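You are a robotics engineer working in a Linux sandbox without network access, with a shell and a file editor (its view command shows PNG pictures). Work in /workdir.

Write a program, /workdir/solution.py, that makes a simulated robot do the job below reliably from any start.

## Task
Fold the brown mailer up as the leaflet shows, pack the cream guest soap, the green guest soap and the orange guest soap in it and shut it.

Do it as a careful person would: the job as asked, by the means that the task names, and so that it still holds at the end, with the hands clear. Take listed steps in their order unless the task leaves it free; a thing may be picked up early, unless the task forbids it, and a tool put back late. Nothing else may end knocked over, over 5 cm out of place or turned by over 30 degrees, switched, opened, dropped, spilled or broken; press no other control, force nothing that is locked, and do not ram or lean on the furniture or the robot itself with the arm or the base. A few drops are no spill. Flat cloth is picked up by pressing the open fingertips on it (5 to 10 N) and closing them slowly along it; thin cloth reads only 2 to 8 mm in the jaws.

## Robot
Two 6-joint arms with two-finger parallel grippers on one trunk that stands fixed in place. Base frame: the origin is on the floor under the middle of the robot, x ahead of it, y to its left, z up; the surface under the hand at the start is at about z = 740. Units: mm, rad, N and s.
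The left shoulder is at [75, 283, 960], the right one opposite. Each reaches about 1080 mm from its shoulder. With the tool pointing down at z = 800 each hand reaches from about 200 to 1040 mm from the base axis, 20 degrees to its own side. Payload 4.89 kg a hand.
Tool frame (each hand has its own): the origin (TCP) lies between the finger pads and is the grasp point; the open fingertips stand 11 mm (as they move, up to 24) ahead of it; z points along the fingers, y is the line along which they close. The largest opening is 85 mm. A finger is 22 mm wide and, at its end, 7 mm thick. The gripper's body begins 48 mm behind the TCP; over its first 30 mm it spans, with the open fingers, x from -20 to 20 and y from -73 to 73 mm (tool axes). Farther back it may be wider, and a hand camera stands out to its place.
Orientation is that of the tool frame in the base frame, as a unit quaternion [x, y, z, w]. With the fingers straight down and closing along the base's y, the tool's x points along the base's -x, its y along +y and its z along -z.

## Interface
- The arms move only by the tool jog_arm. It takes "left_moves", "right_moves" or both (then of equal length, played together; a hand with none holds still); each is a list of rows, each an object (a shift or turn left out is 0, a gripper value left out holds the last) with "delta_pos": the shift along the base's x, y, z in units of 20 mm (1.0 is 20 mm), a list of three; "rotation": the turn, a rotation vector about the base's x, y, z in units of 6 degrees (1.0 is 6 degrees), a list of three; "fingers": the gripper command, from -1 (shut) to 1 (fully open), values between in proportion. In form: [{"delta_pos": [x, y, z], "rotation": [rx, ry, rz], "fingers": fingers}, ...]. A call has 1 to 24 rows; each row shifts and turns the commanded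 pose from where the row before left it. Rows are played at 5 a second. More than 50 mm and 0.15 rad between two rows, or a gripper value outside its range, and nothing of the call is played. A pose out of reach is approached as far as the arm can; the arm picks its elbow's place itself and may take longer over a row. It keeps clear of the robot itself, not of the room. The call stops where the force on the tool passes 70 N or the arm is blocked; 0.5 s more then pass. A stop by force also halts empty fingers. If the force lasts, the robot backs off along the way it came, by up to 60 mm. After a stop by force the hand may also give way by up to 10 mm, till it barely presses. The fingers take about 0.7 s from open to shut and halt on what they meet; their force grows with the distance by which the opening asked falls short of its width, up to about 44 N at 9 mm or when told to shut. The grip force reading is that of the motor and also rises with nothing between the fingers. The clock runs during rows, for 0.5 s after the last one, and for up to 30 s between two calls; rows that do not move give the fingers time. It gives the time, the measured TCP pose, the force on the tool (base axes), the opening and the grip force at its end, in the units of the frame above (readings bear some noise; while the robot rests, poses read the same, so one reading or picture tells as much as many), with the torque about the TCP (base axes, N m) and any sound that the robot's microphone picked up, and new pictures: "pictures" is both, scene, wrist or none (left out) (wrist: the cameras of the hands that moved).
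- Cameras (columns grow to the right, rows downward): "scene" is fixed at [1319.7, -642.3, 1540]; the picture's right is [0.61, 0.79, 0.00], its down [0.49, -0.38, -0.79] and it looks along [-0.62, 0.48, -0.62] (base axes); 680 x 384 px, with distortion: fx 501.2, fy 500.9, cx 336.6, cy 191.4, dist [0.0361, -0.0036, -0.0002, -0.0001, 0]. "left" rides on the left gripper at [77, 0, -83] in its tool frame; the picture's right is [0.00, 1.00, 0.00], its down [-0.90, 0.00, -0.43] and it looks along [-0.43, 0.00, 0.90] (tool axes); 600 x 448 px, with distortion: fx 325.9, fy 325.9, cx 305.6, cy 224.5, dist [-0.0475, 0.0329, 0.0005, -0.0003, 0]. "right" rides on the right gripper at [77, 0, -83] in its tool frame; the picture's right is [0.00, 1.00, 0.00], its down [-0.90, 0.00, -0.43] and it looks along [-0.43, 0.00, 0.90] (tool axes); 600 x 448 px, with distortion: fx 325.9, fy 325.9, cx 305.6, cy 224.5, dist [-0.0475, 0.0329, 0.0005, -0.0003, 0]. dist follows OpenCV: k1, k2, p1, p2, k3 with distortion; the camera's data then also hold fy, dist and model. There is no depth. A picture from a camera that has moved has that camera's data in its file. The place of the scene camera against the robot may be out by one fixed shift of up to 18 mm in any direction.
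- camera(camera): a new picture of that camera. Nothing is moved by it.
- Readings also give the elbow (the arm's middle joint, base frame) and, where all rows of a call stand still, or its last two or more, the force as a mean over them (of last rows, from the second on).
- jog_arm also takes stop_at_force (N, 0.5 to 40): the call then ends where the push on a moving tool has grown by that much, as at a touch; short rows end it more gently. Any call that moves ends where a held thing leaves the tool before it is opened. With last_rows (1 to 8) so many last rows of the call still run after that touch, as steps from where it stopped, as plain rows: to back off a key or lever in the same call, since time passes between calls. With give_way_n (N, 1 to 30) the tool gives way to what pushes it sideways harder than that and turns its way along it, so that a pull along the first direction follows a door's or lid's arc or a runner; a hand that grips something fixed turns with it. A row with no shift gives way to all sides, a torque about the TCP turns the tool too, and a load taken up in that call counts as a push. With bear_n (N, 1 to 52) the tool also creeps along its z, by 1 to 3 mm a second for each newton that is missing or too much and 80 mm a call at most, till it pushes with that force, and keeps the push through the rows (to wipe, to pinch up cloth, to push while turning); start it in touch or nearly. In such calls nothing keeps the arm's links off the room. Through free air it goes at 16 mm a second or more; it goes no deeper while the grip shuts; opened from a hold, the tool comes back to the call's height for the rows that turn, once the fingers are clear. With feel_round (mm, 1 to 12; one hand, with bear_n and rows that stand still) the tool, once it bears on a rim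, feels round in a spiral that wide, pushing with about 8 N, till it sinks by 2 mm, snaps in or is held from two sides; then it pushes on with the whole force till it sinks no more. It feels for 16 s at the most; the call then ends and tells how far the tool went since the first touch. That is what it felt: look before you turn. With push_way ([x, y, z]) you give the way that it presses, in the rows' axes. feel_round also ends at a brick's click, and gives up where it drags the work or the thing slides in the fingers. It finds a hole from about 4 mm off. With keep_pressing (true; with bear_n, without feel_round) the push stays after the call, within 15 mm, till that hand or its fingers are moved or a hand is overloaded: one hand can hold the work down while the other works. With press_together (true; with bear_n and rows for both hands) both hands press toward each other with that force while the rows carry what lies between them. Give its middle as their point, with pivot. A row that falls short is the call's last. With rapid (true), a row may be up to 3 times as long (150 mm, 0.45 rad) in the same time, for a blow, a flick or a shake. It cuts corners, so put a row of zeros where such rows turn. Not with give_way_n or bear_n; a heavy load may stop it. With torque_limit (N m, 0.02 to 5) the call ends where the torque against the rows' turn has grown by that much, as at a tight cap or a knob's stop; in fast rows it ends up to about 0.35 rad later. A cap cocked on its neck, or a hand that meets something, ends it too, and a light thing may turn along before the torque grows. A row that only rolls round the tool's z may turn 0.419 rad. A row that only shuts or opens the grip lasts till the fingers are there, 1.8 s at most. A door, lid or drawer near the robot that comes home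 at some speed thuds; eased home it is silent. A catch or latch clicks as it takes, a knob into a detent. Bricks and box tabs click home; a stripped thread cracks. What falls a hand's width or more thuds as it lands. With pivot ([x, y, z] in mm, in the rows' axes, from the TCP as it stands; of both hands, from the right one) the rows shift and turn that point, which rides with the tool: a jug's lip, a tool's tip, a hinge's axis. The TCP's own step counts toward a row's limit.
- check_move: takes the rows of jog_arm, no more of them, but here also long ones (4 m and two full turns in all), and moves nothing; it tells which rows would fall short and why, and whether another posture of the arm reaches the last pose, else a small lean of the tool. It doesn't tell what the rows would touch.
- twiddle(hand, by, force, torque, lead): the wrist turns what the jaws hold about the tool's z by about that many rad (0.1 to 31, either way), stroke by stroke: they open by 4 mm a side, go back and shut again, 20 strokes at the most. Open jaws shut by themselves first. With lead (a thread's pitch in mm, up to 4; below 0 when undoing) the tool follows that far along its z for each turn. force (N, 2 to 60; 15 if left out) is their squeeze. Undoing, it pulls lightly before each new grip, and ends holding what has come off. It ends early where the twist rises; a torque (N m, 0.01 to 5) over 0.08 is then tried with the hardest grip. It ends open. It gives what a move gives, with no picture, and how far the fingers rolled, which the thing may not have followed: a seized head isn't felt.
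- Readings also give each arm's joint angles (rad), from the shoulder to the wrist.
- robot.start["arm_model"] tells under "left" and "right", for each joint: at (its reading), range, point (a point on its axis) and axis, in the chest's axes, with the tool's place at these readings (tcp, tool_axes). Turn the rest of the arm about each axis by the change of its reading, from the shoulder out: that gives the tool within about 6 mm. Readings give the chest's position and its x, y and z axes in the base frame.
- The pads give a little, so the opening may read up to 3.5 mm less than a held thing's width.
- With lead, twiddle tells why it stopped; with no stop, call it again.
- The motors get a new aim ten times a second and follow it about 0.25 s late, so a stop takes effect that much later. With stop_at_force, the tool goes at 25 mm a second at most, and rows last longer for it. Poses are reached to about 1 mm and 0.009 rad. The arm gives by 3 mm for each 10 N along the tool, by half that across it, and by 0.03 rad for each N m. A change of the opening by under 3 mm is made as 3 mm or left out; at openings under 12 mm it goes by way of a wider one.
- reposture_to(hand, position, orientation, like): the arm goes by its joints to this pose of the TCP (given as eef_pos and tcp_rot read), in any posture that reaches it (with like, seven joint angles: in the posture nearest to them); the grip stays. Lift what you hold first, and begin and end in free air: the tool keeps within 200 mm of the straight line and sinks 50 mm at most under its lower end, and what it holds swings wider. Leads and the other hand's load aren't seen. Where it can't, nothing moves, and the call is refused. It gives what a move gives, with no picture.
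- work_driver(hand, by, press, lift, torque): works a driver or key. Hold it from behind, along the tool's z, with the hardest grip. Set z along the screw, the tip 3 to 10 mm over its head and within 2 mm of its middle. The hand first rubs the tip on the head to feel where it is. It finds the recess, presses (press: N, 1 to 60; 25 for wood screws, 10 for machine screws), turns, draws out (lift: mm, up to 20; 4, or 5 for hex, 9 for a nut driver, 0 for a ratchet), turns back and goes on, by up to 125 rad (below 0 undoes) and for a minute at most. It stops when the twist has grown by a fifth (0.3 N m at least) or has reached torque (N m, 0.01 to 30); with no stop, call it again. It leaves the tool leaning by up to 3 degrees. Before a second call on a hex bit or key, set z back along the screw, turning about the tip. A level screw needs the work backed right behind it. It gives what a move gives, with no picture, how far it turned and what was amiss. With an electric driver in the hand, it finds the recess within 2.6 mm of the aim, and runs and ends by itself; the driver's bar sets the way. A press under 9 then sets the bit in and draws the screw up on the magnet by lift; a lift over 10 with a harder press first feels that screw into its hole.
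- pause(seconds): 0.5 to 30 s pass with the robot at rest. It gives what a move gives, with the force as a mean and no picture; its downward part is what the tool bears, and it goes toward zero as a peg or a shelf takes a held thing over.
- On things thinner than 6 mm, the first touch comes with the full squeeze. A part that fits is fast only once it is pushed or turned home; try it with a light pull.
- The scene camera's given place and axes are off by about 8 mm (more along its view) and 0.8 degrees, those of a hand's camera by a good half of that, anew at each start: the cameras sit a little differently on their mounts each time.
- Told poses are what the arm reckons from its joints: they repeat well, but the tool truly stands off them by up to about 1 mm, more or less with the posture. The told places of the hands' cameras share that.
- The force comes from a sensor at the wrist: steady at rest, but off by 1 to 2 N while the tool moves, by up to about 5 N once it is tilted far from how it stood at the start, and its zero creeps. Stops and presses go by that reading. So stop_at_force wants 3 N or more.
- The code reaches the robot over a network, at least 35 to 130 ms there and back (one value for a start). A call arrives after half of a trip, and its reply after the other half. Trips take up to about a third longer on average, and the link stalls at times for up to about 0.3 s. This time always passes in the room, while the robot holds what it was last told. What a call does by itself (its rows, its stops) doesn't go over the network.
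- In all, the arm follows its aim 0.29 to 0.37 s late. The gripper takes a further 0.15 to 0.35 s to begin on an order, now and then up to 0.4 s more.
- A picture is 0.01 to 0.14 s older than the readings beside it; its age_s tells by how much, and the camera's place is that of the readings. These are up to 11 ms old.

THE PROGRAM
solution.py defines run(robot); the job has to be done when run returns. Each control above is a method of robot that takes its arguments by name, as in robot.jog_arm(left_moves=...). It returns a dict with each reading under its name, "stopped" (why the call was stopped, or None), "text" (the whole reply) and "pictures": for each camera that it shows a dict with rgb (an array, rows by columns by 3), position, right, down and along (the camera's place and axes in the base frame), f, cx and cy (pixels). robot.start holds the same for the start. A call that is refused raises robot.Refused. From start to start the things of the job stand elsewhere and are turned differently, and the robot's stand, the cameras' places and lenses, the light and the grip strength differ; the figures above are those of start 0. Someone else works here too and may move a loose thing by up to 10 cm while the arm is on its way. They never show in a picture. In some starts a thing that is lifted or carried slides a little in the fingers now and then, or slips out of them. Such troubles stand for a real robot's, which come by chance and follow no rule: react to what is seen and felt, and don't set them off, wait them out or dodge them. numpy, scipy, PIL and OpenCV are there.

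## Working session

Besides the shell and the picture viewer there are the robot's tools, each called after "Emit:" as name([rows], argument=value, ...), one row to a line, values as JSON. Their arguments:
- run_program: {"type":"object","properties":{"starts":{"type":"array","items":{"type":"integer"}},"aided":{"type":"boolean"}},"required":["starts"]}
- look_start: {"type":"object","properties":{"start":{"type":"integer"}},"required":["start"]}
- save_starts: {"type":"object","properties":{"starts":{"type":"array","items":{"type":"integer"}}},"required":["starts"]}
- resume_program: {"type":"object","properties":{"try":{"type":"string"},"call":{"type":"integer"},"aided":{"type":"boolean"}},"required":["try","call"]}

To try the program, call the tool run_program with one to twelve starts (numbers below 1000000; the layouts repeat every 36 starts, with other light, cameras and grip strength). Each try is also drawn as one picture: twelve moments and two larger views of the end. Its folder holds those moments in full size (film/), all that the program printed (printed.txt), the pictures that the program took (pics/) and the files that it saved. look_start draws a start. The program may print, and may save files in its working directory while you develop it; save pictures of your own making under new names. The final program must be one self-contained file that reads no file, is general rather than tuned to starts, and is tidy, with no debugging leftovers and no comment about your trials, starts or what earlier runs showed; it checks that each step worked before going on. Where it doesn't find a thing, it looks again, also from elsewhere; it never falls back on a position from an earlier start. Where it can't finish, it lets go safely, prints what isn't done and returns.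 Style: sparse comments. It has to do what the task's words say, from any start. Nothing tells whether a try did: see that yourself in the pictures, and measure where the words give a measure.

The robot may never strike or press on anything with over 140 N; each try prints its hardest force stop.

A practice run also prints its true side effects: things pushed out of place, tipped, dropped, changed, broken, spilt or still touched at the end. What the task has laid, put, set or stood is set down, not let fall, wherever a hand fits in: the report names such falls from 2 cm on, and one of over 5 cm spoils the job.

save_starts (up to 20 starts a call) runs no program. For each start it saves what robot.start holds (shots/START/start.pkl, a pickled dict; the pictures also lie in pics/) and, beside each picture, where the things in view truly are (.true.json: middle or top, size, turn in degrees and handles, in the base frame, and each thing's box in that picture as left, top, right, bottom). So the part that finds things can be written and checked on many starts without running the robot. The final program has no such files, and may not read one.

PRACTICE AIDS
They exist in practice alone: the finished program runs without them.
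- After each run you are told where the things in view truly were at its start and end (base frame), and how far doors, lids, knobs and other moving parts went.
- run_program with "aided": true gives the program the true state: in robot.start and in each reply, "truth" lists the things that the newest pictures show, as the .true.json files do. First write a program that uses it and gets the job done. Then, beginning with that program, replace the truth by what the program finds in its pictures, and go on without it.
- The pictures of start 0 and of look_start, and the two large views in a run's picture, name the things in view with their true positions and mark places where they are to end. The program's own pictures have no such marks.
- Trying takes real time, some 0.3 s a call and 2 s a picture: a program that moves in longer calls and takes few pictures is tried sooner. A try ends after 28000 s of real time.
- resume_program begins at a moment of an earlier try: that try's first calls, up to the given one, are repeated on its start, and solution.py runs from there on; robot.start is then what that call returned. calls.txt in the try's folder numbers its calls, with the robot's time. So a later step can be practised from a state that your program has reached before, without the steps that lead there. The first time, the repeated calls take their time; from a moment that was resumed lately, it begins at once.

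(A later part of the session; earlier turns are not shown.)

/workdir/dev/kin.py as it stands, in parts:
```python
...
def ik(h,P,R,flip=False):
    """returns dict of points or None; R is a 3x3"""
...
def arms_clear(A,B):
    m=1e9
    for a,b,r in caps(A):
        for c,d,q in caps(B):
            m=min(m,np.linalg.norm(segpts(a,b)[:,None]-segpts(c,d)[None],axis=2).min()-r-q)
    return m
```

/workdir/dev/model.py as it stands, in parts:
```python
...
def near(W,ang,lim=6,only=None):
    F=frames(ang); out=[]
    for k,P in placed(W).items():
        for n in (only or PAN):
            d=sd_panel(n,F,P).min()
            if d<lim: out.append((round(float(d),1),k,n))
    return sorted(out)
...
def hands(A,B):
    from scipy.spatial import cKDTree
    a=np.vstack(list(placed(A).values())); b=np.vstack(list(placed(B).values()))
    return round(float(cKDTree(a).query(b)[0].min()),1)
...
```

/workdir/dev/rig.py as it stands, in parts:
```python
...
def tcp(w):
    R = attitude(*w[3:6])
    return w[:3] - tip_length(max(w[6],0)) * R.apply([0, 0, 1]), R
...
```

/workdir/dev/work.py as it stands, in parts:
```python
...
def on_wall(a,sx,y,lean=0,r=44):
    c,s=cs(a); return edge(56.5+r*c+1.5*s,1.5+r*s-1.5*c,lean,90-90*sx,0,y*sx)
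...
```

```bash
cd /workdir; cat solution.py; echo ------; cat dev/rig.py; echo ------; cat dev/work.py
```

```text
import sys; sys.path.insert(0,'/workdir/dev')
from work import *
def run(robot):
    b=restore(robot); locate(b)
    flap(b); drag(b,570,-60); back_wall(b); front_wall(b); back_over(b)
    b.go('',right=[(-150,-200,250,150,0,-30,0)])
    hold_inside(b,1); ears(b,-1)
------
import numpy as np
from scipy.spatial.transform import Rotation as Rot
np.set_printoptions(precision=1, suppress=True, linewidth=170)
DOWN = Rot.from_quat([0, 1, 0, 0])
HANDS = ('left', 'right')
def V(*a): return np.array(a, float)
def cs(a): return np.cos(np.radians(a)), np.sin(np.radians(a))
def tip_length(w): return np.sqrt(57.5**2 - (w/2 - 5.7)**2) - 33.2
def attitude(yaw, lx, ly):
    return Rot.from_rotvec(np.radians([-ly, lx, 0])) * Rot.from_euler('z', yaw, degrees=True) * DOWN
def tcp(w):
    R = attitude(*w[3:6])
    return w[:3] - tip_length(max(w[6],0)) * R.apply([0, 0, 1]), R
def turned(w, deg):
    c, s = cs(deg)
    return V(c*w[0]-s*w[1], s*w[0]+c*w[1], w[2], w[3]+deg, c*w[4]-s*w[5], s*w[4]+c*w[5], w[6])
class Rig:
    def __init__(s, robot, yaws=(0,0), grips=None):
        s.robot, s.last = robot, robot.start
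        s.origin, s.yaw = np.zeros(3), 0.
        s.aim = {h: V(0,0,0,y,0,0,s.last[h+'_grip_width']) for h,y in zip(HANDS,yaws)}
        for i,h in enumerate(HANDS):
            if grips: s.aim[h][6]=grips[i]
            elif s.aim[h][6]<3: s.aim[h][6]=0
            s.aim[h] = s.measured(h)
    def measured(s, h):
        R = Rot.from_quat(s.last[h+'_tcp_rot']); z = R.apply([0,0,1])
        lean = -z[:2] / max(np.hypot(*z[:2]),1e-9) * np.degrees(np.arccos(np.clip(-z[2],-1,1)))
        yaw = np.degrees((attitude(0,*lean).inv()*R).as_rotvec()[2]) * -1
        old = s.aim[h]
        return V(*(np.array(s.last[h+'_eef_pos']) + tip_length(max(old[6],0))*z), old[3]+(yaw-old[3]+180)%360-180, *lean, old[6])
    def world(s, w):
        w = turned(np.array(w,float), s.yaw); w[:3] += s.origin; return w
    def local(s, w):
        w = np.array(w,float); w[:3] -= s.origin; return turned(w, -s.yaw)
    def here(s,h): return s.local(s.aim[h])
    def force(s,h): return turned(V(*s.last[h+'_force'],0,0,0,0),-s.yaw)[:3]
    def show(s,tag):
        L=s.last
        f=lambda v,n=1:','.join(f'{x:.{n}f}' for x in v)
        print(f"{tag} t={L['time']:.0f}",*[f"{h[0].upper()}({f(s.local(s.measured(h))[:3])}) F({f(s.force(h),0)}) w{L[h+'_grip_width']:.1f}" for h in HANDS],(L['stopped'] or '')[:80], ('SOUND '+str(L.get('sound'))) if L.get('sound') else '')
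    def truth(s):
        T=s.last.get('truth',[])
        nm=lambda n:n[13:].replace('left ','R.').replace('right ','L.').replace(' wall','').replace(' ear','E').replace('lid wing','wing').replace('tuck ','')
        print('     ',' '.join(f"{nm(t['name'])}={t['now']:.0f}" for t in T if 'now' in t and abs(t['now'])>0.5), *[f"@{t['centre'][0]:.0f},{t['centre'][1]:.0f},{t['centre'][2]:.0f},{t['yaw']-90:.0f}" for t in T if t['name']=='brown mailer'])
    def go(s, tag='', left=None, right=None, step=40, turn=8, settle=0, pictures=None, **kw):
        paths = {h: [s.aim[h]]+[s.world(w) for w in p] for h,p in zip(HANDS,(left,right)) if p is not None}
        n = max(map(len, paths.values()))
        ways = {h:[p[0]] for h,p in paths.items()}
        for i in range(1,n):
            seg = {h:(p[min(i-1,len(p)-1)],p[min(i,len(p)-1)]) for h,p in paths.items()}
            k = max(1,*[int(np.ceil(max(np.linalg.norm(tcp(b)[0]-tcp(a)[0])/step, np.linalg.norm([abs(b[3]-a[3])*1.05,np.linalg.norm(b[4:6]-a[4:6])*1.3])/turn)-1e-6)) for a,b in seg.values()])
            for h,(a,b) in seg.items(): ways[h] += [a+(b-a)*j/k for j in range(1,k+1)]
        rows={}
        for h,ws in ways.items():
            ws += [ws[-1]]*settle
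            P=[tcp(w) for w in ws]
            rows[h]=[dict(delta_pos=((b[0]-a[0])/20).tolist(), rotation=((b[1]*a[1].inv()).as_rotvec(degrees=True)/6).tolist(), fingers=float(np.clip((w[6]-43.1)/42.3,-1,1))) for a,b,w in zip(P,P[1:],ws[1:])]
        N=len(next(iter(rows.values())))
        for a in range(0,N,24):
            extra = dict(pictures=pictures) if pictures and a+24>=N else {}
            s.last = s.robot.jog_arm(**{h+'_moves':r[a:a+24] for h,r in rows.items()},**kw,**extra)
            for h in ways: s.aim[h]=ways[h][min(a+24,N)]
            if s.last['stopped']:
                for h in HANDS: s.aim[h]=s.measured(h)
                break
        save(s)
        if tag or s.last['stopped']: s.show(tag)
        if pictures: s.truth()
        return s.last['stopped']
import pickle, time, glob
_run=f'/workdir/dev/states/{time.time():.0f}.pkl'; _log=[]
def save(b):
    _log.append((b.last['time'],V(*b.last['left_eef_pos'],*b.last['right_eef_pos']),{h:b.aim[h].copy() for h in HANDS},b.origin.copy(),b.yaw))
    pickle.dump(_log,open(_run,'wb'))
def restore(robot):
    b=Rig(robot); p=V(*b.last['left_eef_pos'],*b.last['right_eef_pos'])
    if b.last['time']<0.1: return b
    S=[s for f in sorted(glob.glob('/workdir/dev/states/*.pkl'))[::-1] for s in pickle.load(open(f,'rb'))]
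    s=min(S,key=lambda s:round(abs(s[0]-b.last['time'])*2+np.abs(s[1]-p).sum(),0))
    b.aim,b.origin,b.yaw=s[2:]; print('restored',s[0],b.last['time'],np.abs(s[1]-p).max().round(1)); return b
------
from rig import *
def mirror(ws, side): return [V(w[0],side*w[1],w[2],side*w[3],w[4],side*w[5],w[6]) for w in ws]
def hand(side): return 'left' if side>0 else 'right'
def do(b,tag,side,ws,**kw): return b.go(tag,**{hand(side):mirror(ws,side)},**kw)
def up(w,z): w=V(*w); w[2]=z; return w
def opened(w,o): w=V(*w); w[6]=o; return w
def locate(b):
    for t in b.last.get('truth',[]):
        if t['name']=='brown mailer':
            b.origin=V(*t['centre'][:2],740); b.yaw=t['yaw']-90
def hold(b,h,w,push=(0,0),force=38,via=()):
    b.go('',**{h:[*via,up(w,14)]})
    zero=b.force(h)
    b.go('',**{h:[up(w,-5)]},step=10,settle=1)
    err=V(-push[0],-push[1],force)-(b.force(h)-zero)
    w=b.here(h); w[:3]-=err/V(3.5,3.5,2.2)
    b.go('press',**{h:[w]},settle=1)
def polar(hinge,r,a):
    c,s=cs(a); return hinge+r*c, r*s
def edge(d,z,lean,az,yaw,off=0):
    """the x face's tip corner at distance d along azimuth az, leaning outward"""
    c,s=cs(lean); ca,sa=cs(az); d+=11*c
    return V(d*ca-off*sa,d*sa+off*ca,z-11*s,yaw,lean*ca,lean*sa,0)
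def short_panel(b,h,X,hinge,length):
    e=hinge+length
    b.go('',**{h:[X(e+10,70),X(e+10,8)]})
    b.go('in',**{h:[X(e+10,-2),X(e-5.5,-2)]},step=6,settle=1)
    b.go('lift',**{h:[X(*polar(hinge,length-5-a*.03,a)) for a in (5,10,15,20,25,30,34)]},step=15)
    b.go('in',**{h:[X(e+10,30),X(e+10,-1),X(e-4,-1)]},step=10,settle=1)
    def A(a):
        c,s=cs(a); return X(hinge+(length-1.5)*c+1.5*s,max(min((length+1.5)*s-8,length-8),1))
    b.go('l2',**{h:[A(a) for a in (12,20,30,45,60,75,90)]},step=12,pictures='wrist')
    b.go('',**{h:[A(a) for a in (70,45)]+[X(e+2,30)]})
def flap(b):
    X=lambda d,z:edge(d,z,0,180,0,-10)
    b.go('',left=[(-150,45,150,-45,0,30,0)],right=[(-285,10,150,0,0,0,0)])
    hold(b,'left',(-150,45,0,-45,0,30,0),(-9,0),45)
    short_panel(b,'right',X,218.5,46.5)
    b.go('',right=[X(267,80)])
def by_flap(a,f,r=164,y=-20):
    d,z=polar(56.5,r,a); c,s=cs(a+f)
    return V(-d-18.5*c,y,1.5+z+18.5*s,-90,a+f-90,0,0)
def drag(b,x,y):
    g=by_flap(0,90,162)
    b.go('',right=[up(g,80)+V(-12,0,0,0,0,0,60),g+V(-12,0,0,0,0,0,60)])
    b.go('pinch',right=[g+V(-6,0,0,0,0,0,40),g+V(0,0,0,0,0,0,20),g],settle=4,pictures='wrist')
    b.go('',left=[up(b.here('left'),150)])
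    y0=b.origin[1]
    b.origin=V(x,y0+20,740); b.go('drag',right=[g],step=25)
    b.origin=V(x,y,740); b.yaw=0; b.go('drag',right=[g],step=25,pictures='both')
def back_wall(b):
    H=(-20,45,0,-90,20,28,0)
    hold(b,'left',H,(4,0),45,via=[up(H,150)])
    b.go('arc',right=[by_flap(*w) for w in [(0,70),(10,55),(20,40),(30,35),(45,30),(60,25),(75,20),(90,15),(100,15)]],step=25,pictures='wrist')
    b.go('',right=[by_flap(a,f,162) for a,f in [(85,25),(70,30),(52,30)]])
    w=opened(b.here('right'),40)
    b.go('',right=[w],settle=3)
    b.go('off',right=[up(w,220)],pictures='both')
    locate(b)
def on_wall(a,sx,y,lean=0,r=44):
    c,s=cs(a); return edge(56.5+r*c+1.5*s,1.5+r*s-1.5*c,lean,90-90*sx,0,y*sx)
def overfold(b,h,sx,y,lean0):
    W=lambda a,lean=0:on_wall(a,sx,y,lean)
    b.go('over',**{h:[W(a,max(0,lean0*(120-a)/60)) for a in (60,75,90,105,120,130,140,150)]},step=10,pictures='wrist')
    b.go('over',**{h:[W(150)+V(-7*sx,0,-14,0,0,0,0)]},step=6,settle=3,pictures='wrist')
    b.go('',**{h:[W(a) for a in (150,135,120,105)]+[W(85,lean0),W(75,lean0)]})
def front_wall(b):
    X=lambda d,z:edge(d,z,0,0,0,15)
    b.go('',right=[X(135,220)])
    short_panel(b,'right',X,56.5,51.5)
    b.go('',right=[edge(110,30,0,0,0,-25)])
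    overfold(b,'right',1,-25,0)
    b.go('off',right=[edge(80,150,0,0,0,-25)],pictures='both')
    locate(b)
def back_over(b):
    H=(20,175,0,-90,0,25,0)
    b.go('',left=[up(b.here('left'),90),up(H,90)],right=[(80,-25,230,0,0,0,0),(-240,40,230,0,-20,0,0),(-240,40,60,0,-30,0,0)])
    hold(b,'left',H,(-3,0),45)
    b.go('in',right=[on_wall(40,-1,40,30,80)],step=20,pictures='wrist')
    overfold(b,'right',-1,40,30)
    b.go('off',right=[(-130,40,60,0,-20,0,0),(-150,0,250,0,0,0,0)],pictures='both')
    locate(b)
FRONT_EAR=[(82,134,0,10),(60,136,0,10),(40,135,0,10),(22,124,0,10),(14,106,0,10),(12,86,5,5),(16,70,5,0),(21,63,5,0)]
BACK_EAR=[(-85,138,0,34),(-60,138,0,34),(-40,135,5,30),(-24,122,12,25),(-17,102,15,20),(-17,82,18,12),(-23,68,20,8),(-28,62,20,5)]
def ears(b,side):
    for P in (BACK_EAR,FRONT_EAR):
        ws=[V(x,y,22,-150,lx,ly,0) for x,y,lx,ly in P]
        do(b,'',side,[ws[0]+V(0,50,80,0,0,0,0),ws[0]])
        do(b,'ear',side,ws[1:4],step=15,pictures='wrist')
        do(b,'ear',side,ws[4:],step=15,pictures='wrist')
        do(b,'ear',side,[ws[-2],ws[-3],ws[-4]+V(0,6,0,0,0,0,0),ws[-5]+V(0,12,0,0,0,0,0),ws[-5]+V(0,60,80,0,0,0,0)],pictures='wrist')
def hold_inside(b,side):
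    H=mirror([V(0,25,0,-90,12,18,0)],side)[0]
    hold(b,hand(side),H,(0,0),38,via=[up(b.here(hand(side)),110),up(H,110)])
```

```bash
cd /workdir; cat dev/model.py; echo ------; cat dev/kin.py; echo -----; cat dev/vis.py
```

```text
import numpy as np
from scipy.spatial.transform import Rotation as Rot
from PIL import Image, ImageDraw
def T(p=(0,0,0),axis=None,deg=0):
    M=np.eye(4); p=np.array(p,float)
    if axis is not None:
        R=Rot.from_rotvec(np.array(axis,float)*np.radians(deg)).as_matrix(); M[:3,:3]=R; M[:3,3]=p-R@p
    return M
def mir(pts): return [(x,-y) for x,y in pts]
def sym(pts): return pts+mir(pts)[::-1]
def symx(pts): return pts+[(-x,y) for x,y in pts][::-1]
ear=[(59.5,95),(108,95),(106,120),(92,146.5),(59.5,146.5)]
wing=[(-113,87),(-116,95),(-122,105),(-133,116),(-146,124),(-160,131),(-198,131),(-212,87)]
PAN={'base':(None,None,None,sym([(-56.5,98),(56.5,98)])),
 'front':('base',(56.5,0),(0,-1,0),sym([(56.5,95),(108,95)])),
 'back':('base',(-56.5,0),(0,1,0),sym([(-109.5,95),(-56.5,95)])),
 'lid':('back',(-109.5,0),(0,1,0),sym([(-218.5,87),(-109.5,87)])),
 'flap':('lid',(-218.5,0),(0,1,0),sym([(-265,64),(-260,76),(-247,82),(-218.5,82)]))}
for s,n in ((1,'L'),(-1,'R')):
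    f=(lambda p:p) if s>0 else mir
    PAN['fe'+n]=('front',(0,95*s),(s,0,0),f(ear))
    PAN['be'+n]=('back',(0,95*s),(s,0,0),f([(-x,y) for x,y in ear]))
    PAN['wing'+n]=('lid',(0,87*s),(s,0,0),f(wing))
    PAN['out'+n]=('base',(0,98*s),(s,0,0),f(symx([(58,98),(58,151)])))
    PAN['top'+n]=('out'+n,(0,151*s),(s,0,0),f(symx([(55,151),(55,158)])))
    PAN['in'+n]=('top'+n,(0,158*s),(s,0,0),f(symx([(52,158),(50,208),(39,211)])))
def frames(ang):
    F={}
    for k,(par,piv,ax,poly) in PAN.items():
        F[k]=np.eye(4) if par is None else F[par]@T((*piv,1.5),ax,ang.get(k,0))
    return F
def sd_panel(name,F,P):
    Q=(P-F[name][:3,3])@F[name][:3,:3]
    poly=np.array(PAN[name][3],float); a=poly; b=np.roll(poly,-1,0); e=b-a
    w=Q[:,None,:2]-a; t=np.clip((w*e).sum(-1)/(e*e).sum(-1),0,1)
    d=np.linalg.norm(w-t[...,None]*e,axis=-1).min(1)
    cr=e[:,0]*w[...,1]-e[:,1]*w[...,0]; ins=(cr>=0).all(1)|(cr<=0).all(1)
    d=np.where(ins,-d,d); dz=np.abs(Q[:,2]-1.5)-1.5
    return np.hypot(np.maximum(d,0),np.maximum(dz,0))+np.minimum(np.maximum(d,dz),0)
def tiplen(w): return 11+np.sqrt(57.5**2-(w/2-5.7)**2)-44.2
def prism(poly,hx,step=2.5):
    """outline in (y,s), extruded +-hx"""
    pts=[]
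    for a,b in zip(poly,poly[1:]+poly[:1]):
        n=max(2,int(np.hypot(b[0]-a[0],b[1]-a[1])/step)+1)
        for t in np.linspace(0,1,n):
            for x in np.linspace(-hx,hx,max(2,int(2*hx/step/1.5)+1)): pts.append((x,a[0]+t*(b[0]-a[0]),a[1]+t*(b[1]-a[1])))
    return np.array(pts)
def gripper(w):
    """parts as points (x,y,s) with s from the tips backward"""
    h=w/2; L=tiplen(w); o=L+138.4   # s of the base origin
    f=(85.4-w)/85.4; a=np.radians(46*f-7.2); dy,dz=30.6+31.75*np.cos(a),54.9+31.75*np.sin(a)
    parts={}
    for sg,n in ((1,'+'),(-1,'-')):
        m=np.array([1,sg,1])
        parts['pad'+n]=prism([(h,0),(h+3.6,0),(h+7.5,2.7),(h+7.5,37),(h,37)],11,1.5)*m
        parts['back'+n]=prism([(h+7.5,8),(h+12,13),(h+14,36),(h+30,47),(h+28,57),(h+3,49)],11)*m
        parts['link'+n]=prism([(h+3,42),(h+12,42),(18,o-61),(8,o-61)],19.5,4)*m
        parts['coup'+n]=prism([(h+31,49),(dy+7,o-dz-3),(dy+5,o-dz+6),(30,o-48),(h+20,53)],13,4)*m
    th=np.linspace(0,2*np.pi,28,endpoint=False)
    parts['base']=np.array([(r*np.cos(t)*k,r*np.sin(t),s) for s,r,k in [(o-74,30,.65),(o-66,40,.7),(o-58,42,.85)]+[(s,42,.92) for s in np.arange(o-50,o,6)]+[(s,44,1) for s in np.arange(o,o+150,8)] for t in th])
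    c=np.array([77,0,L+83]); al=np.array([-.43,0,-.9]); dn=np.array([-.9,0,.43])
    parts['cam']=np.array([c+dn*i+np.array([0,j,0])-al*k for i in np.linspace(-22,22,8) for j in np.linspace(-22,22,8) for k in np.linspace(0,26,4)])
    return parts
DOWN=Rot.from_quat([0,1,0,0])
def ori(yaw,lx,ly): return Rot.from_rotvec(np.radians([-ly,lx,0]))*Rot.from_euler('z',yaw,degrees=True)*DOWN
_G={}
def placed(W):
    w=round(W[6]) if len(W)>6 else 0
    if w not in _G: _G[w]=gripper(w)
    R=ori(*W[3:6]).as_matrix()
    return {k:np.array(W[:3])+(v*[1,1,-1])@R.T for k,v in _G[w].items()}
def near(W,ang,lim=6,only=None):
    F=frames(ang); out=[]
    for k,P in placed(W).items():
        for n in (only or PAN):
            d=sd_panel(n,F,P).min()
            if d<lim: out.append((round(float(d),1),k,n))
    return sorted(out)
def contact(W,ang,name,lo=0,hi=125):
    """smallest angle of panel from which on it is clear of the hand"""
    P=np.vstack(list(placed(W).values())); P=P[P[:,2]<230]
    for a in np.arange(hi,lo,-1):
        if sd_panel(name,frames({**ang,name:a}),P).min()<0: return a+1
    return None
def hands(A,B):
    from scipy.spatial import cKDTree
    a=np.vstack(list(placed(A).values())); b=np.vstack(list(placed(B).values()))
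    return round(float(cKDTree(a).query(b)[0].min()),1)
def draw(ang,Ws,path='v/model.png'):
    F=frames(ang); im=Image.new('RGB',(1500,560),'white'); D=ImageDraw.Draw(im); s=1.3
    views=[lambda p:(250+s*p[0],500-s*p[2]),lambda p:(750+s*p[1],500-s*p[2]),lambda p:(1250+s*p[1],330+s*p[0])]
    for v in views:
        for W,c in zip(Ws,['blue','green','red']):
            for P in placed(W).values():
                for p in P: D.point(v(p),fill=c)
        for n,(_,_,_,poly) in PAN.items():
            P=[(F[n]@[x,y,1.5,1])[:3] for x,y in poly]; D.line([v(p) for p in P+P[:1]],fill='brown',width=2)
    im.save(path)
------
import numpy as np
from scipy.spatial.transform import Rotation as Rot
Z=np.array([0,0,1.])
def ik(h,P,R,flip=False):
    """returns dict of points or None; R is a 3x3"""
    s=1 if h=='left' else -1
    B=np.array([60,420.*s,960]); z=R[:,2]
    w2=P-242.1*z
    d=w2-B; r=np.hypot(d[0],d[1])
    if r<140: return None
    a=np.arctan2(d[1],d[0])+s*np.arcsin(134/r)
    e=np.array([np.cos(a),np.sin(a),0]); n=np.array([-e[1],e[0],0])
    k=np.cross(z,n); sin5=np.linalg.norm(k); k=k/sin5*(-1 if flip else 1)
    w1i=w2-100*k
    w1=w1i+s*127*n
    u,v=(w1-B)@e,w1[2]-960; D=np.hypot(u,v)
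    Dc=min(D,816.9)
    b=np.arctan2(v,u)+np.arccos(np.clip((425**2+Dc*Dc-392**2)/(2*425*Dc),-1,1))
    el=B+425*(np.cos(b)*e+np.sin(b)*Z)-s*7*n
    j7=np.arctan2(-R[:,0]@np.cross(k,z)*1,-R[:,0]@k)
    return dict(B=B,n=n*s,el=el,w1=w1,w1i=w1i,w2=w2,k=k,D=D,j7=j7,sin5=sin5,P=P,R=R)
def caps(A):
    n=A['n'];el=A['el'];w1=A['w1'];k=A['k'];P=A['P'];R=A['R'];z=R[:,2]
    return [(A['B']-138*n,el-131*n,52),(el-20*n,el-140*n,58),(el,w1,42),(w1+20*n,w1-120*n,44),(A['w1i']-20*k,A['w2'],44),(A['w2']-20*z,P-95*z,44)]
def segpts(a,b,n=12): return a+np.linspace(0,1,n)[:,None]*(b-a)
def leaflet_clear(A,xt,ye):
    """xt: x of top edge, ye: y of its left edge"""
    m=1e9
    for a,b,r in caps(A):
        p=segpts(a,b,24)
        t=np.clip(((p[:,0]-xt)*124+(p[:,2]-1005)*-265)/(124**2+265**2),0,1)
        d=np.sqrt((p[:,0]-xt-124*t)**2+(p[:,2]-1005+265*t)**2+np.maximum(p[:,1]-ye,0)**2)
        m=min(m,d.min()-r)
    return m
def arms_clear(A,B):
    m=1e9
    for a,b,r in caps(A):
        for c,d,q in caps(B):
            m=min(m,np.linalg.norm(segpts(a,b)[:,None]-segpts(c,d)[None],axis=2).min()-r-q)
    return m
-----
import numpy as np, cv2, json, pickle
from PIL import Image
def loadpic(path):
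    c=json.load(open(path[:-4]+'.json')); c['rgb']=np.array(Image.open(path).convert('RGB')); return c
def project(c,P):
    d=np.asarray(P,float)-np.array(c['position'])
    z=d@np.array(c['along']); x=d@np.array(c['right'])/z; y=d@np.array(c['down'])/z
    k1,k2,p1,p2,k3=c['dist']; r=x*x+y*y; g=1+k1*r+k2*r*r+k3*r**3
    u=x*g+2*p1*x*y+p2*(r+2*x*x); v=y*g+p1*(r+2*y*y)+2*p2*x*y
    return np.stack([c['f']*u+c['cx'],c['fy']*v+c['cy']],-1)
def top(c,x0,x1,y0,y1,z,s=1.0):
    # rows: x from x0 (top) to x1; cols: y from y0 to y1  (as the wrist cameras see it)
    X,Y=np.meshgrid(np.arange(x0,x1,s),np.arange(y0,y1,s),indexing='ij')
    uv=project(c,np.stack([X,Y,np.full_like(X,z)],-1)).astype(np.float32)
    return cv2.remap(c['rgb'],uv[...,0],uv[...,1],cv2.INTER_CUBIC)
```

```bash
cd /workdir; cat runs/025_start33/printed.txt | cut -c1-220 | head -70; ls runs/025_start33 runs/025_start33/film; cat runs/025_start33/calls.txt | cut -c1-150 | head -50
```

```text
press t=8 L(-150.4,44.9,5.8) F(-1,2,38) w0.0 R(-285.6,10.1,150.5) F(0,-0,0) w0.0  
in t=11 L(-150.4,44.9,5.8) F(-0,0,37) w0.0 R(-276.3,9.7,0.1) F(-18,-1,9) w0.0  
lift t=14 L(-149.4,44.7,5.6) F(2,0,36) w0.0 R(-270.1,9.2,21.7) F(-18,-3,3) w0.0  
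in t=16 L(-149.4,44.7,5.6) F(2,0,37) w0.0 R(-274.5,9.5,0.2) F(-7,-1,3) w0.0  
l2 t=19 L(-149.4,44.7,5.6) F(1,0,37) w0.0 R(-231.7,9.8,39.2) F(-4,0,2) w0.0  
      flap=87 L.wing=1 @894,-266,742,0
pinch t=28 L(-149.5,44.7,5.6) F(1,1,38) w0.0 R(-217.3,-20.5,21.2) F(2,-1,2) w3.1  
      flap=89 L.wing=1 @894,-266,742,0
drag t=34 L(167.7,31.3,150.1) F(-2,0,1) w0.0 R(-217.9,-21.5,19.2) F(1,0,1) w2.8  
drag t=36 L(168.4,-158.4,149.9) F(-2,0,0) w0.0 R(-218.1,-21.2,19.6) F(-0,-1,1) w2.8  
      flap=91 lid=-1 L.wing=1 @571,-65,742,-1
press t=41 L(-19.9,44.9,7.0) F(-12,1,48) w0.0 R(-218.1,-21.3,19.7) F(2,-1,1) w2.8  
arc t=46 L(-19.1,45.1,7.1) F(-5,-1,44) w0.0 R(-24.7,-22.4,180.0) F(-8,-4,0) w2.8  
      flap=15 back=88 lid=14 L.wing=-2 @572,-64,741,0
off t=51 L(-18.9,45.3,7.2) F(-8,2,45) w0.0 R(-159.9,-21.4,219.7) F(-0,0,-1) w40.0  
      back=39 flap=35 L.wing=-1 lid=1 @572,-64,741,0
in t=58 L(-20.9,49.3,7.2) F(-9,1,46) w0.0 R(120.6,13.1,0.1) F(20,-0,2) w0.0  
lift t=60 L(-21.7,49.1,7.0) F(-9,1,46) w0.0 R(111.7,12.3,29.1) F(18,-3,4) w0.0  
in t=63 L(-21.6,49.1,7.0) F(-9,1,46) w0.0 R(118.6,13.8,0.6) F(12,2,2) w0.0  
l2 t=66 L(-21.8,49.1,6.8) F(-12,1,47) w0.0 R(74.4,13.4,43.8) F(17,-1,-2) w0.0  
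      front=82 back=39 L.wing=-1 lid=1 @571,-65,741,-1
over t=72 L(-23.3,52.3,7.7) F(-6,1,6) w0.0 R(44.6,-29.2,40.0) F(2,-2,-1) w0.0 stopped in row 15 (left hand): the force on the tool passed its limit at 70 N (t 
      front=90 L.outer=1 L.frontE=-1 back=37 L.wing=-1 @552,-63,742,-14
over t=74 L(-23.0,52.0,7.5) F(-3,2,5) w0.0 R(23.2,-24.8,13.6) F(3,-3,4) w0.0  
      front=90 L.frontE=-1 back=36 L.wing=-1 @532,-59,741,-22
off t=79 L(-22.5,52.3,7.9) F(-1,3,4) w0.0 R(89.6,-24.6,151.5) F(0,0,-1) w0.0  
      L.frontE=-1 front=51 back=35 L.wing=-1 @533,-58,741,-21
press t=86 L(20.2,174.4,6.0) F(-4,-1,43) w0.0 R(-241.7,39.9,62.4) F(-0,1,-1) w0.0  
in t=88 L(22.1,175.7,6.0) F(-1,0,42) w0.0 R(-130.6,39.4,49.4) F(-6,-2,4) w0.0  
      L.inner=1 L.wall top=-1 lid=2 L.wing=-1 L.frontE=-1 flap=21 back=50 @539,-59,742,-20
over t=92 L(25.2,182.3,5.9) F(9,17,36) w0.0 R(-39.6,31.0,26.9) F(-20,-24,11) w0.0  
      L.inner=1 L.wall top=-1 L.wing=-1 lid=111 L.outer=1 L.backE=2 flap=-40 @621,-65,743,2
over t=94 L(24.8,181.7,5.9) F(8,16,35) w0.0 R(-35.5,31.9,26.1) F(-30,-30,42) w0.0  
      L.inner=1 L.wall top=-1 L.wing=-1 lid=112 L.backE=3 flap=-40 @625,-64,742,3
off t=100 L(22.6,177.8,5.9) F(-1,6,41) w0.0 R(-151.6,0.4,251.2) F(0,-0,-0) w0.0  
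      L.inner=14 L.wall top=-1 L.outer=-17 L.backE=1 flap=-2 L.wing=1 front=47 back=21 lid=40 @597,-64,749,-5
press t=111 L(0.4,24.3,4.9) F(-6,2,37) w0.0 R(-149.7,-198.6,251.3) F(0,-0,0) w0.0  
ear t=116 L(0.6,24.3,4.9) F(-6,2,37) w0.0 R(-24.2,-121.3,23.0) F(-0,-0,1) w0.0  
      R.outer=1 R.wall top=1 R.inner=1 front=47 back=21 L.backE=1 @597,-64,741,-5
ear t=118 L(0.6,24.3,4.9) F(-6,1,37) w0.0 R(-28.2,-62.0,22.7) F(1,-1,0) w0.0  
      front=47 R.outer=1 back=21 R.wall top=1 L.backE=1 L.wall top=-1 R.inner=1 @597,-64,741,-5
ear t=121 L(0.6,24.3,4.9) F(-6,2,37) w0.0 R(-24.5,-181.3,102.6) F(0,-0,0) w0.0  
      front=47 back=21 R.inner=1 L.backE=1 L.wall top=-1 R.wall top=1 R.outer=1 lid=40 @597,-64,741,-5
ear t=125 L(0.7,24.3,4.9) F(-6,1,37) w0.0 R(22.2,-123.1,22.8) F(0,-0,0) w0.0  
      R.outer=1 R.wall top=1 R.frontE=-2 R.inner=1 front=38 back=21 L.backE=1 L.wall top=-1 @597,-64,741,-5
ear t=127 L(0.7,24.3,4.9) F(-6,1,37) w0.0 R(21.0,-62.1,23.0) F(0,-0,-1) w0.0  
      front=38 R.outer=1 R.frontE=-2 back=21 R.wall top=1 L.backE=1 L.wall top=-1 R.inner=1 @597,-64,741,-5
ear t=130 L(0.8,24.3,4.9) F(-5,1,37) w0.0 R(22.0,-181.9,103.4) F(-0,-0,-0) w0.0  
      front=38 back=21 L.backE=1 R.inner=1 L.wall top=-1 R.wall top=1 R.frontE=-2 R.outer=1 lid=40 @597,-64,741,-5
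runs/025_start33:
calls.txt
film
film.png
pics
printed.txt
solution.py

runs/025_start33/film:
00_0s.png
01_11s.png
02_22s.png
03_34s.png
04_41s.png
05_51s.png
06_68s.png
07_79s.png
08_92s.png
09_106s.png
10_121s.png
11_130s.png
1 3.5 s jog_arm
2 5.2 s jog_arm
3 6.5 s jog_arm
4 7.7 s jog_arm
5 9.4 s jog_arm
6 11.4 s jog_arm
7 13.7 s jog_arm
8 16.5 s jog_arm
9 18.8 s jog_arm
10 20.2 s jog_arm
11 22.2 s jog_arm
12 25.7 s jog_arm
13 28.4 s jog_arm
14 30.2 s jog_arm
15 33.5 s jog_arm
16 35.8 s jog_arm
17 38.8 s jog_arm
18 40.1 s jog_arm
19 41.3 s jog_arm
20 46.0 s jog_arm
21 48.2 s jog_arm
22 49.7 s jog_arm
23 50.8 s jog_arm
24 54.0 s jog_arm
25 55.9 s jog_arm
26 57.9 s jog_arm
27 60.0 s jog_arm
28 62.8 s jog_arm
29 65.7 s jog_arm
30 67.0 s jog_arm
31 68.0 s jog_arm
32 72.0 s jog_arm
33 74.5 s jog_arm
34 77.4 s jog_arm
35 78.7 s jog_arm
36 82.9 s jog_arm
37 84.0 s jog_arm
38 85.4 s jog_arm
39 86.5 s jog_arm
40 88.4 s jog_arm
41 92.4 s jog_arm
42 94.3 s jog_arm
43 97.1 s jog_arm
44 100.2 s jog_arm
45 105.7 s jog_arm
46 108.6 s jog_arm
47 110.0 s jog_arm
48 111.1 s jog_arm
49 113.4 s jog_arm
50 116.3 s jog_arm
```

View /workdir/start0/pics/000_scene.png

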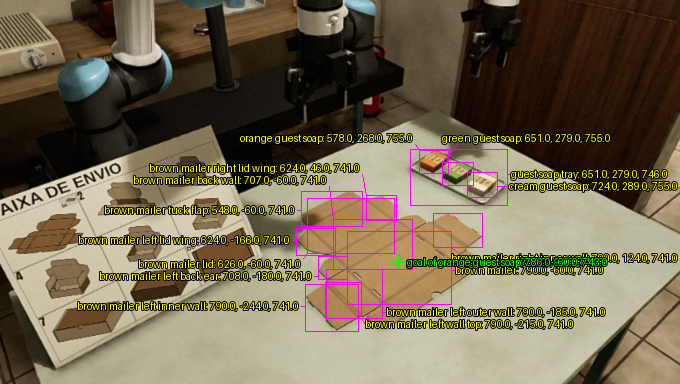

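View /workdir/v/l.png

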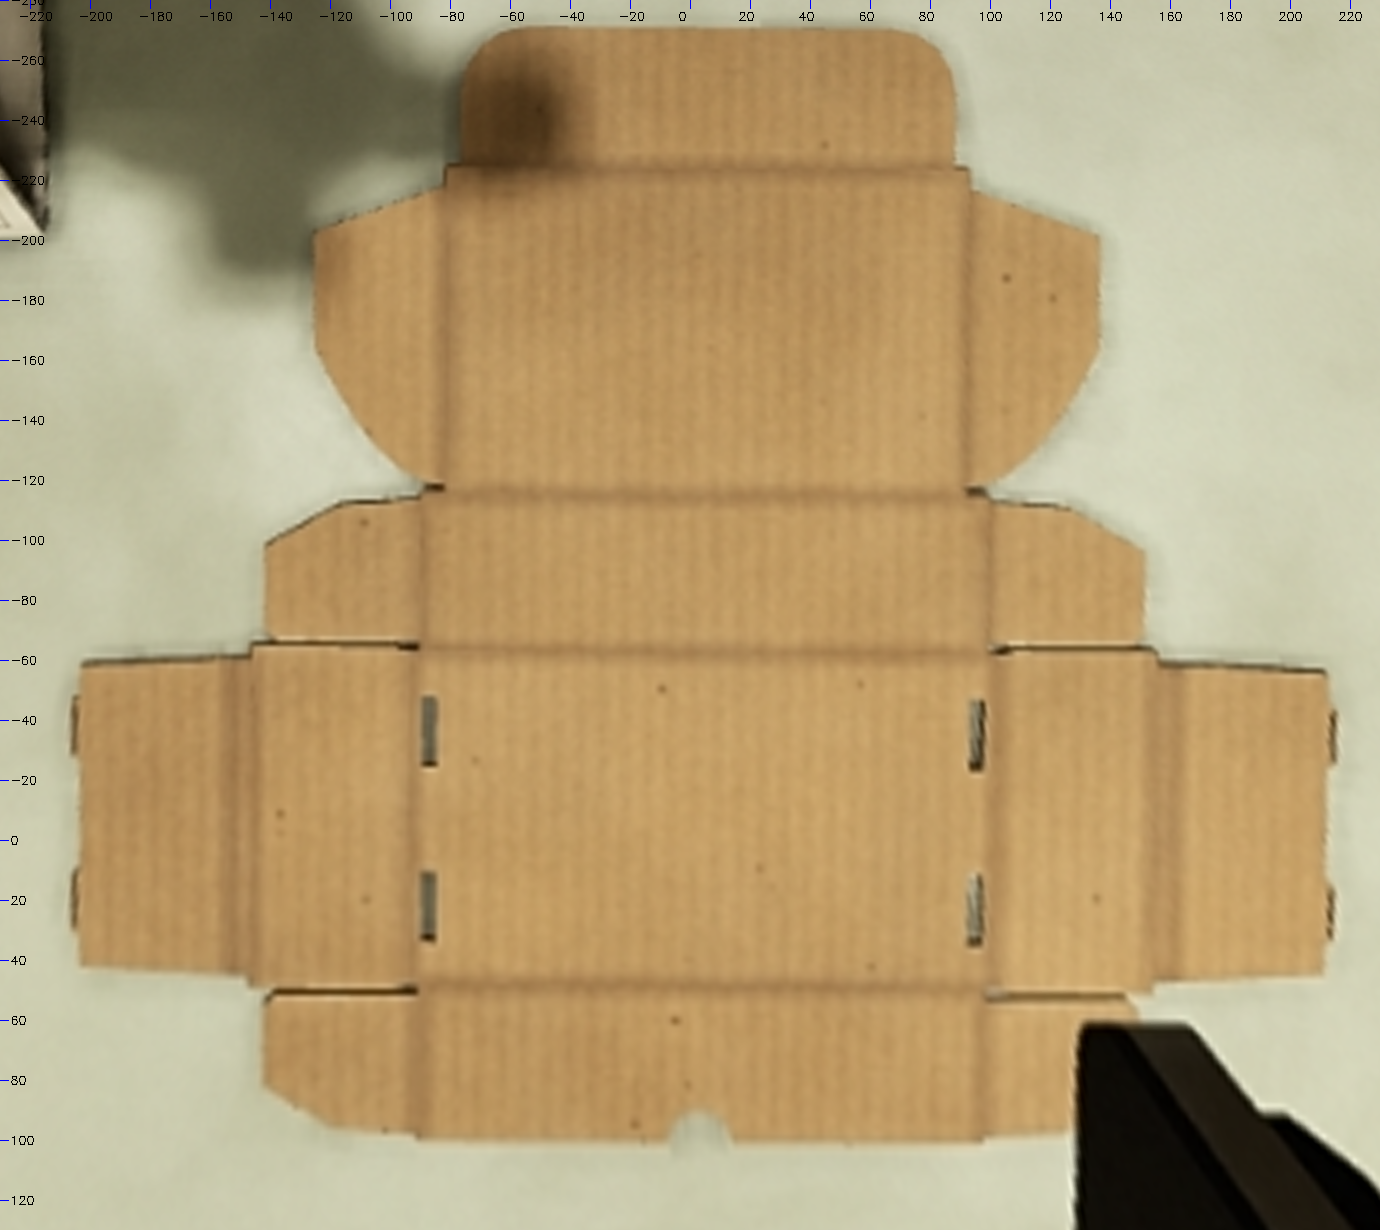

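View /workdir/runs/025_start33/film.png

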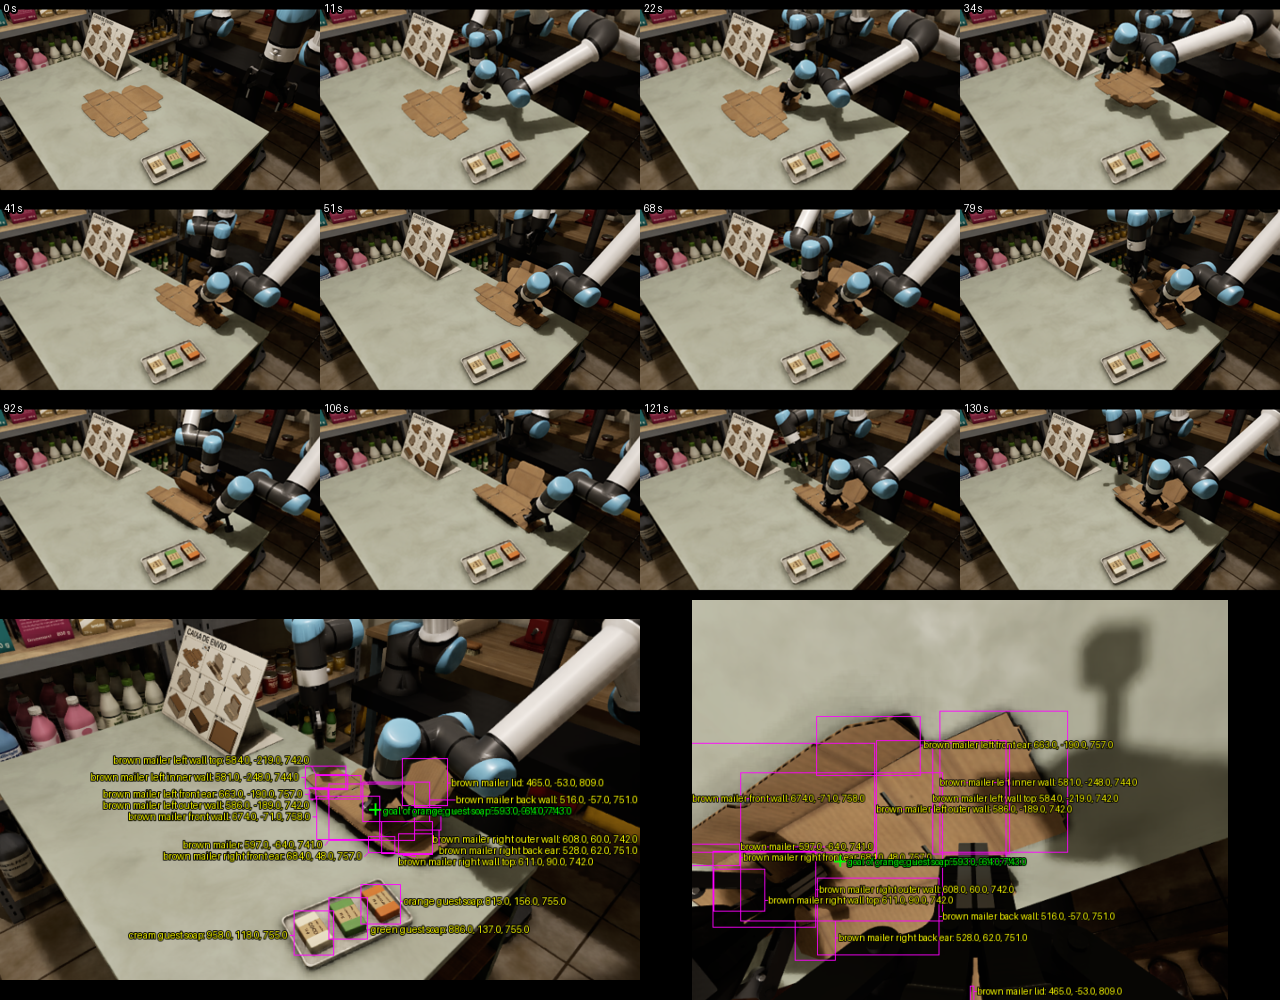

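```bash
cd /workdir; cat > /tmp/a.py <<'E'
import sys; sys.path.insert(0,'dev')
from model import *
from kin import *
import rig
H=(-20,45,6,-90,20,28,0); R=(44.6,-29.2,40,0,0,0,0)
print(hands(H,R))
def A(h,w,o=(570,-60,740)):
    w=np.array(w,float); w[:3]+=o; P,Rm=rig.tcp(w); return ik(h,P,Rm.as_matrix())
print(arms_clear(A('left',H),A('right',R)))
E
python3 /tmp/a.py; cat shots/0/pics/000_scene.true.json | head -c 3000
```

```text
31.8
54.40479447605716
{"time_s": 0.0, "things": [{"name": "brown mailer", "centre": [790.0, -60.0, 741.0], "size": [196.0, 113.0, 3.0], "yaw": 90.0, "tilt": 0, "foot_top_z": [740.0, 743.0], "box": [347, 231, 451, 304]}, {"name": "cream guest soap", "centre": [724.0, 289.0, 755.0], "size": [70.0, 46.0, 22.0], "yaw": 100.0, "tilt": 0, "foot_top_z": [744.0, 766.0], "box": [467, 172, 497, 197]}, {"name": "brown mailer inside", "top": [786.0, -60.0, 743.0], "size": [152.0, 86.0], "yaw": 90.0}, {"name": "green guest soap", "centre": [651.0, 279.0, 755.0], "size": [70.0, 46.0, 22.0], "yaw": 95.0, "tilt": 0, "foot_top_z": [744.0, 766.0], "box": [442, 162, 473, 185]}, {"name": "orange guest soap", "centre": [578.0, 268.0, 755.0], "size": [70.0, 46.0, 22.0], "yaw": 99.0, "tilt": 0, "foot_top_z": [744.0, 766.0], "box": [419, 150, 448, 173]}, {"name": "guest soap tray", "centre": [651.0, 279.0, 746.0], "size": [120.0, 230.0, 12.0], "yaw": 98.0, "tilt": 0, "foot_top_z": [740.0, 752.0], "box": [410, 149, 507, 205]}, {"name": "brown mailer left lid wing", "centre": [624.0, -166.0, 741.0], "handles": [[612.0, -183.0, 741.0]], "moves": "turns", "axis": [-1.0, 0.0, 0.0], "pivot": [627.0, -147.0, 741.0], "now": 0.0, "shut_open": [90.0, 0.0], "box": [296, 228, 335, 255]}, {"name": "brown mailer lid", "centre": [626.0, -60.0, 741.0], "moves": "turns", "axis":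 [0.0, 1.0, 0.0], "pivot": [680.0, -60.0, 741.0], "now": -0.0, "shut_open": [90.0, 0.0], "box": [307, 198, 394, 253]}, {"name": "brown mailer left back ear", "centre": [708.0, -180.0, 741.0], "handles": [[712.0, -200.0, 741.0]], "moves": "turns", "axis": [-1.0, 0.0, 0.0], "pivot": [706.0, -155.0, 741.0], "now": 0.0, "shut_open": [90.0, 0.0], "box": [318, 256, 347, 279]}, {"name": "brown mailer tuck flap", "centre": [548.0, -60.0, 741.0], "handles": [[533.0, -60.0, 741.0]], "moves": "turns", "axis": [0.0, 1.0, 0.0], "pivot": [571.0, -60.0, 741.0], "now": -0.0, "shut_open": [90.0, 0.0], "box": [301, 191, 362, 226]}, {"name": "brown mailer back wall", "centre": [707.0, -60.0, 741.0], "moves": "turns", "axis": [0.0, 1.0, 0.0], "pivot": [733.0, -60.0, 741.0], "now": -0.0, "shut_open": [90.0, 0.0], "box": [333, 219, 412, 269]}, {"name": "brown mailer left outer wall", "centre": [790.0, -185.0, 741.0], "moves": "turns", "axis": [-1.0, 0.0, 0.0], "pivot": [790.0, -158.0, 741.0], "now": -0.0, "shut_open": [90.0, 0.0], "box": [326, 269, 382, 318]}, {"name": "brown mailer left wall top", "centre": [790.0, -215.0, 741.0], "moves": "turns", "axis": [-1.0, 0.0, 0.0], "pivot": [790.0, -211.0, 741.0], "now": 0.0, "shut_open": [90.0, 0.0], "box": [325, 282, 361, 318]}, {"name": "brown mailer right lid wing", "centre": [624.0, 46.0, 741.0], "handles": [[612.0, 63.0, 741.0]], "moves": "turns", "axis": [1.0, 0.0, 0.0], "pivot": [627.0, 27.0, 741.0], "now": 0.0, "shut_open": [90.0, 0.0], "box": [366, 195, 396, 220]}, {"name": "brown mailer left inner wall", "centre": [790.0, -244.0, 741.0], "handles": [[790.0, -263.0, 741.0]], "moves": "turns", "axis": [-
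```

```bash
cd /workdir; cat > /tmp/a.py <<'E'
import sys; sys.path.insert(0,'dev')
from model import *
from kin import *
import rig
from work import *
def A(h,w,o=(570,-60,740)):
    w=np.array(w,float); w[:3]+=o; P,Rm=rig.tcp(w); return ik(h,P,Rm.as_matrix())
print('old',[near((-20,45,6,-90,20,28,0),dict(front=a,back=39),8,['front']) for a in (120,130,140)])
for H in [(-22,15,6,-90,-10,22,0),(-22,20,6,-90,-10,25,0)]:
  print(H)
  for a in (90,120,140,152):
    R=on_wall(a,1,-25)
    print(a,hands(H,R),round(arms_clear(A('left',H),A('right',R))),near(H,dict(front=a,back=49,flap=32),12,['front','back','lid','wingL','beL','feL']),near(R,dict(front=a,back=49,flap=32),12,['back','lid','wingR','beR','flap']))
print('back')
for H in [(20,175,6,-90,0,25,0),(10,160,6,-90,10,25,0),(30,150,6,-90,15,25,0)]:
  print(H)
  for a,l in ((70,30),(90,20),(120,0),(140,0),(152,0)):
    R=on_wall(a,-1,40,l)
    ang=dict(front=90,back=a,flap=32)
    print(a,hands(H,R),round(arms_clear(A('left',H),A('right',R))),near(H,ang,8,['front','back','lid','wingL','beL','feL']),near(R,ang,6,['back','lid','wingL','flap'])[:3])
E
python3 /tmp/a.py
```

```text
old [[(-1.0, 'coup+', 'front'), (4.0, 'back+', 'front')], [(-1.4, 'coup+', 'front'), (-1.2, 'back+', 'front')], [(-1.5, 'back+', 'front'), (-0.5, 'coup+', 'front')]]
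(-22, 15, 6, -90, -10, 22, 0)
90 31.2 60 [(11.2, 'coup-', 'lid')] []
120 18.9 43 [(11.2, 'coup-', 'lid')] []
140 7.9 32 [(11.2, 'coup-', 'lid')] []
152 3.4 26 [(11.2, 'coup-', 'lid')] []
(-22, 20, 6, -90, -10, 25, 0)
90 41.7 67 [(9.8, 'coup-', 'lid')] []
120 25.9 50 [(9.8, 'coup-', 'lid')] []
140 16.3 40 [(9.8, 'coup-', 'lid')] []
152 12.7 35 [(9.8, 'coup-', 'lid')] []
back
(20, 175, 6, -90, 0, 25, 0)
70 123.4 159 [] [(-1.2, 'base', 'flap'), (-1.1, 'link+', 'lid'), (-1.1, 'link-', 'lid')]
90 112.1 141 [] [(-0.0, 'pad+', 'back'), (-0.0, 'pad-', 'back'), (2.7, 'back+', 'back')]
120 95.2 114 [] [(0.0, 'pad+', 'back'), (0.0, 'pad-', 'back'), (4.0, 'back+', 'back')]
140 90.7 109 [] [(-0.0, 'pad+', 'back'), (-0.0, 'pad-', 'back')]
152 89.7 106 [] [(0.0, 'pad+', 'back'), (0.0, 'pad-', 'back')]
(10, 160, 6, -90, 10, 25, 0)
70 115.3 155 [] [(-1.2, 'base', 'flap'), (-1.1, 'link+', 'lid'), (-1.1, 'link-', 'lid')]
90 100.8 136 [] [(-0.0, 'pad+', 'back'), (-0.0, 'pad-', 'back'), (2.7, 'back+', 'back')]
120 86.0 104 [] [(0.0, 'pad+', 'back'), (0.0, 'pad-', 'back'), (4.0, 'back+', 'back')]
140 80.0 98 [] [(-0.0, 'pad+', 'back'), (-0.0, 'pad-', 'back')]
152 78.3 95 [] [(0.0, 'pad+', 'back'), (0.0, 'pad-', 'back')]
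(30, 150, 6, -90, 15, 25, 0)
70 130.0 171 [(6.3, 'back+', 'feL')] [(-1.2, 'base', 'flap'), (-1.1, 'link+', 'lid'), (-1.1, 'link-', 'lid')]
90 109.9 149 [(6.3, 'back+', 'feL')] [(-0.0, 'pad+', 'back'), (-0.0, 'pad-', 'back'), (2.7, 'back+', 'back')]
120 82.5 110 [(6.3, 'back+', 'feL')] [(0.0, 'pad+', 'back'), (0.0, 'pad-', 'back'), (4.0, 'back+', 'back')]
140 76.9 102 [(6.3, 'back+', 'feL')] [(-0.0, 'pad+', 'back'), (-0.0, 'pad-', 'back')]
152 73.6 98 [(6.3, 'back+', 'feL')] [(0.0, 'pad+', 'back'), (0.0, 'pad-', 'back')]
```

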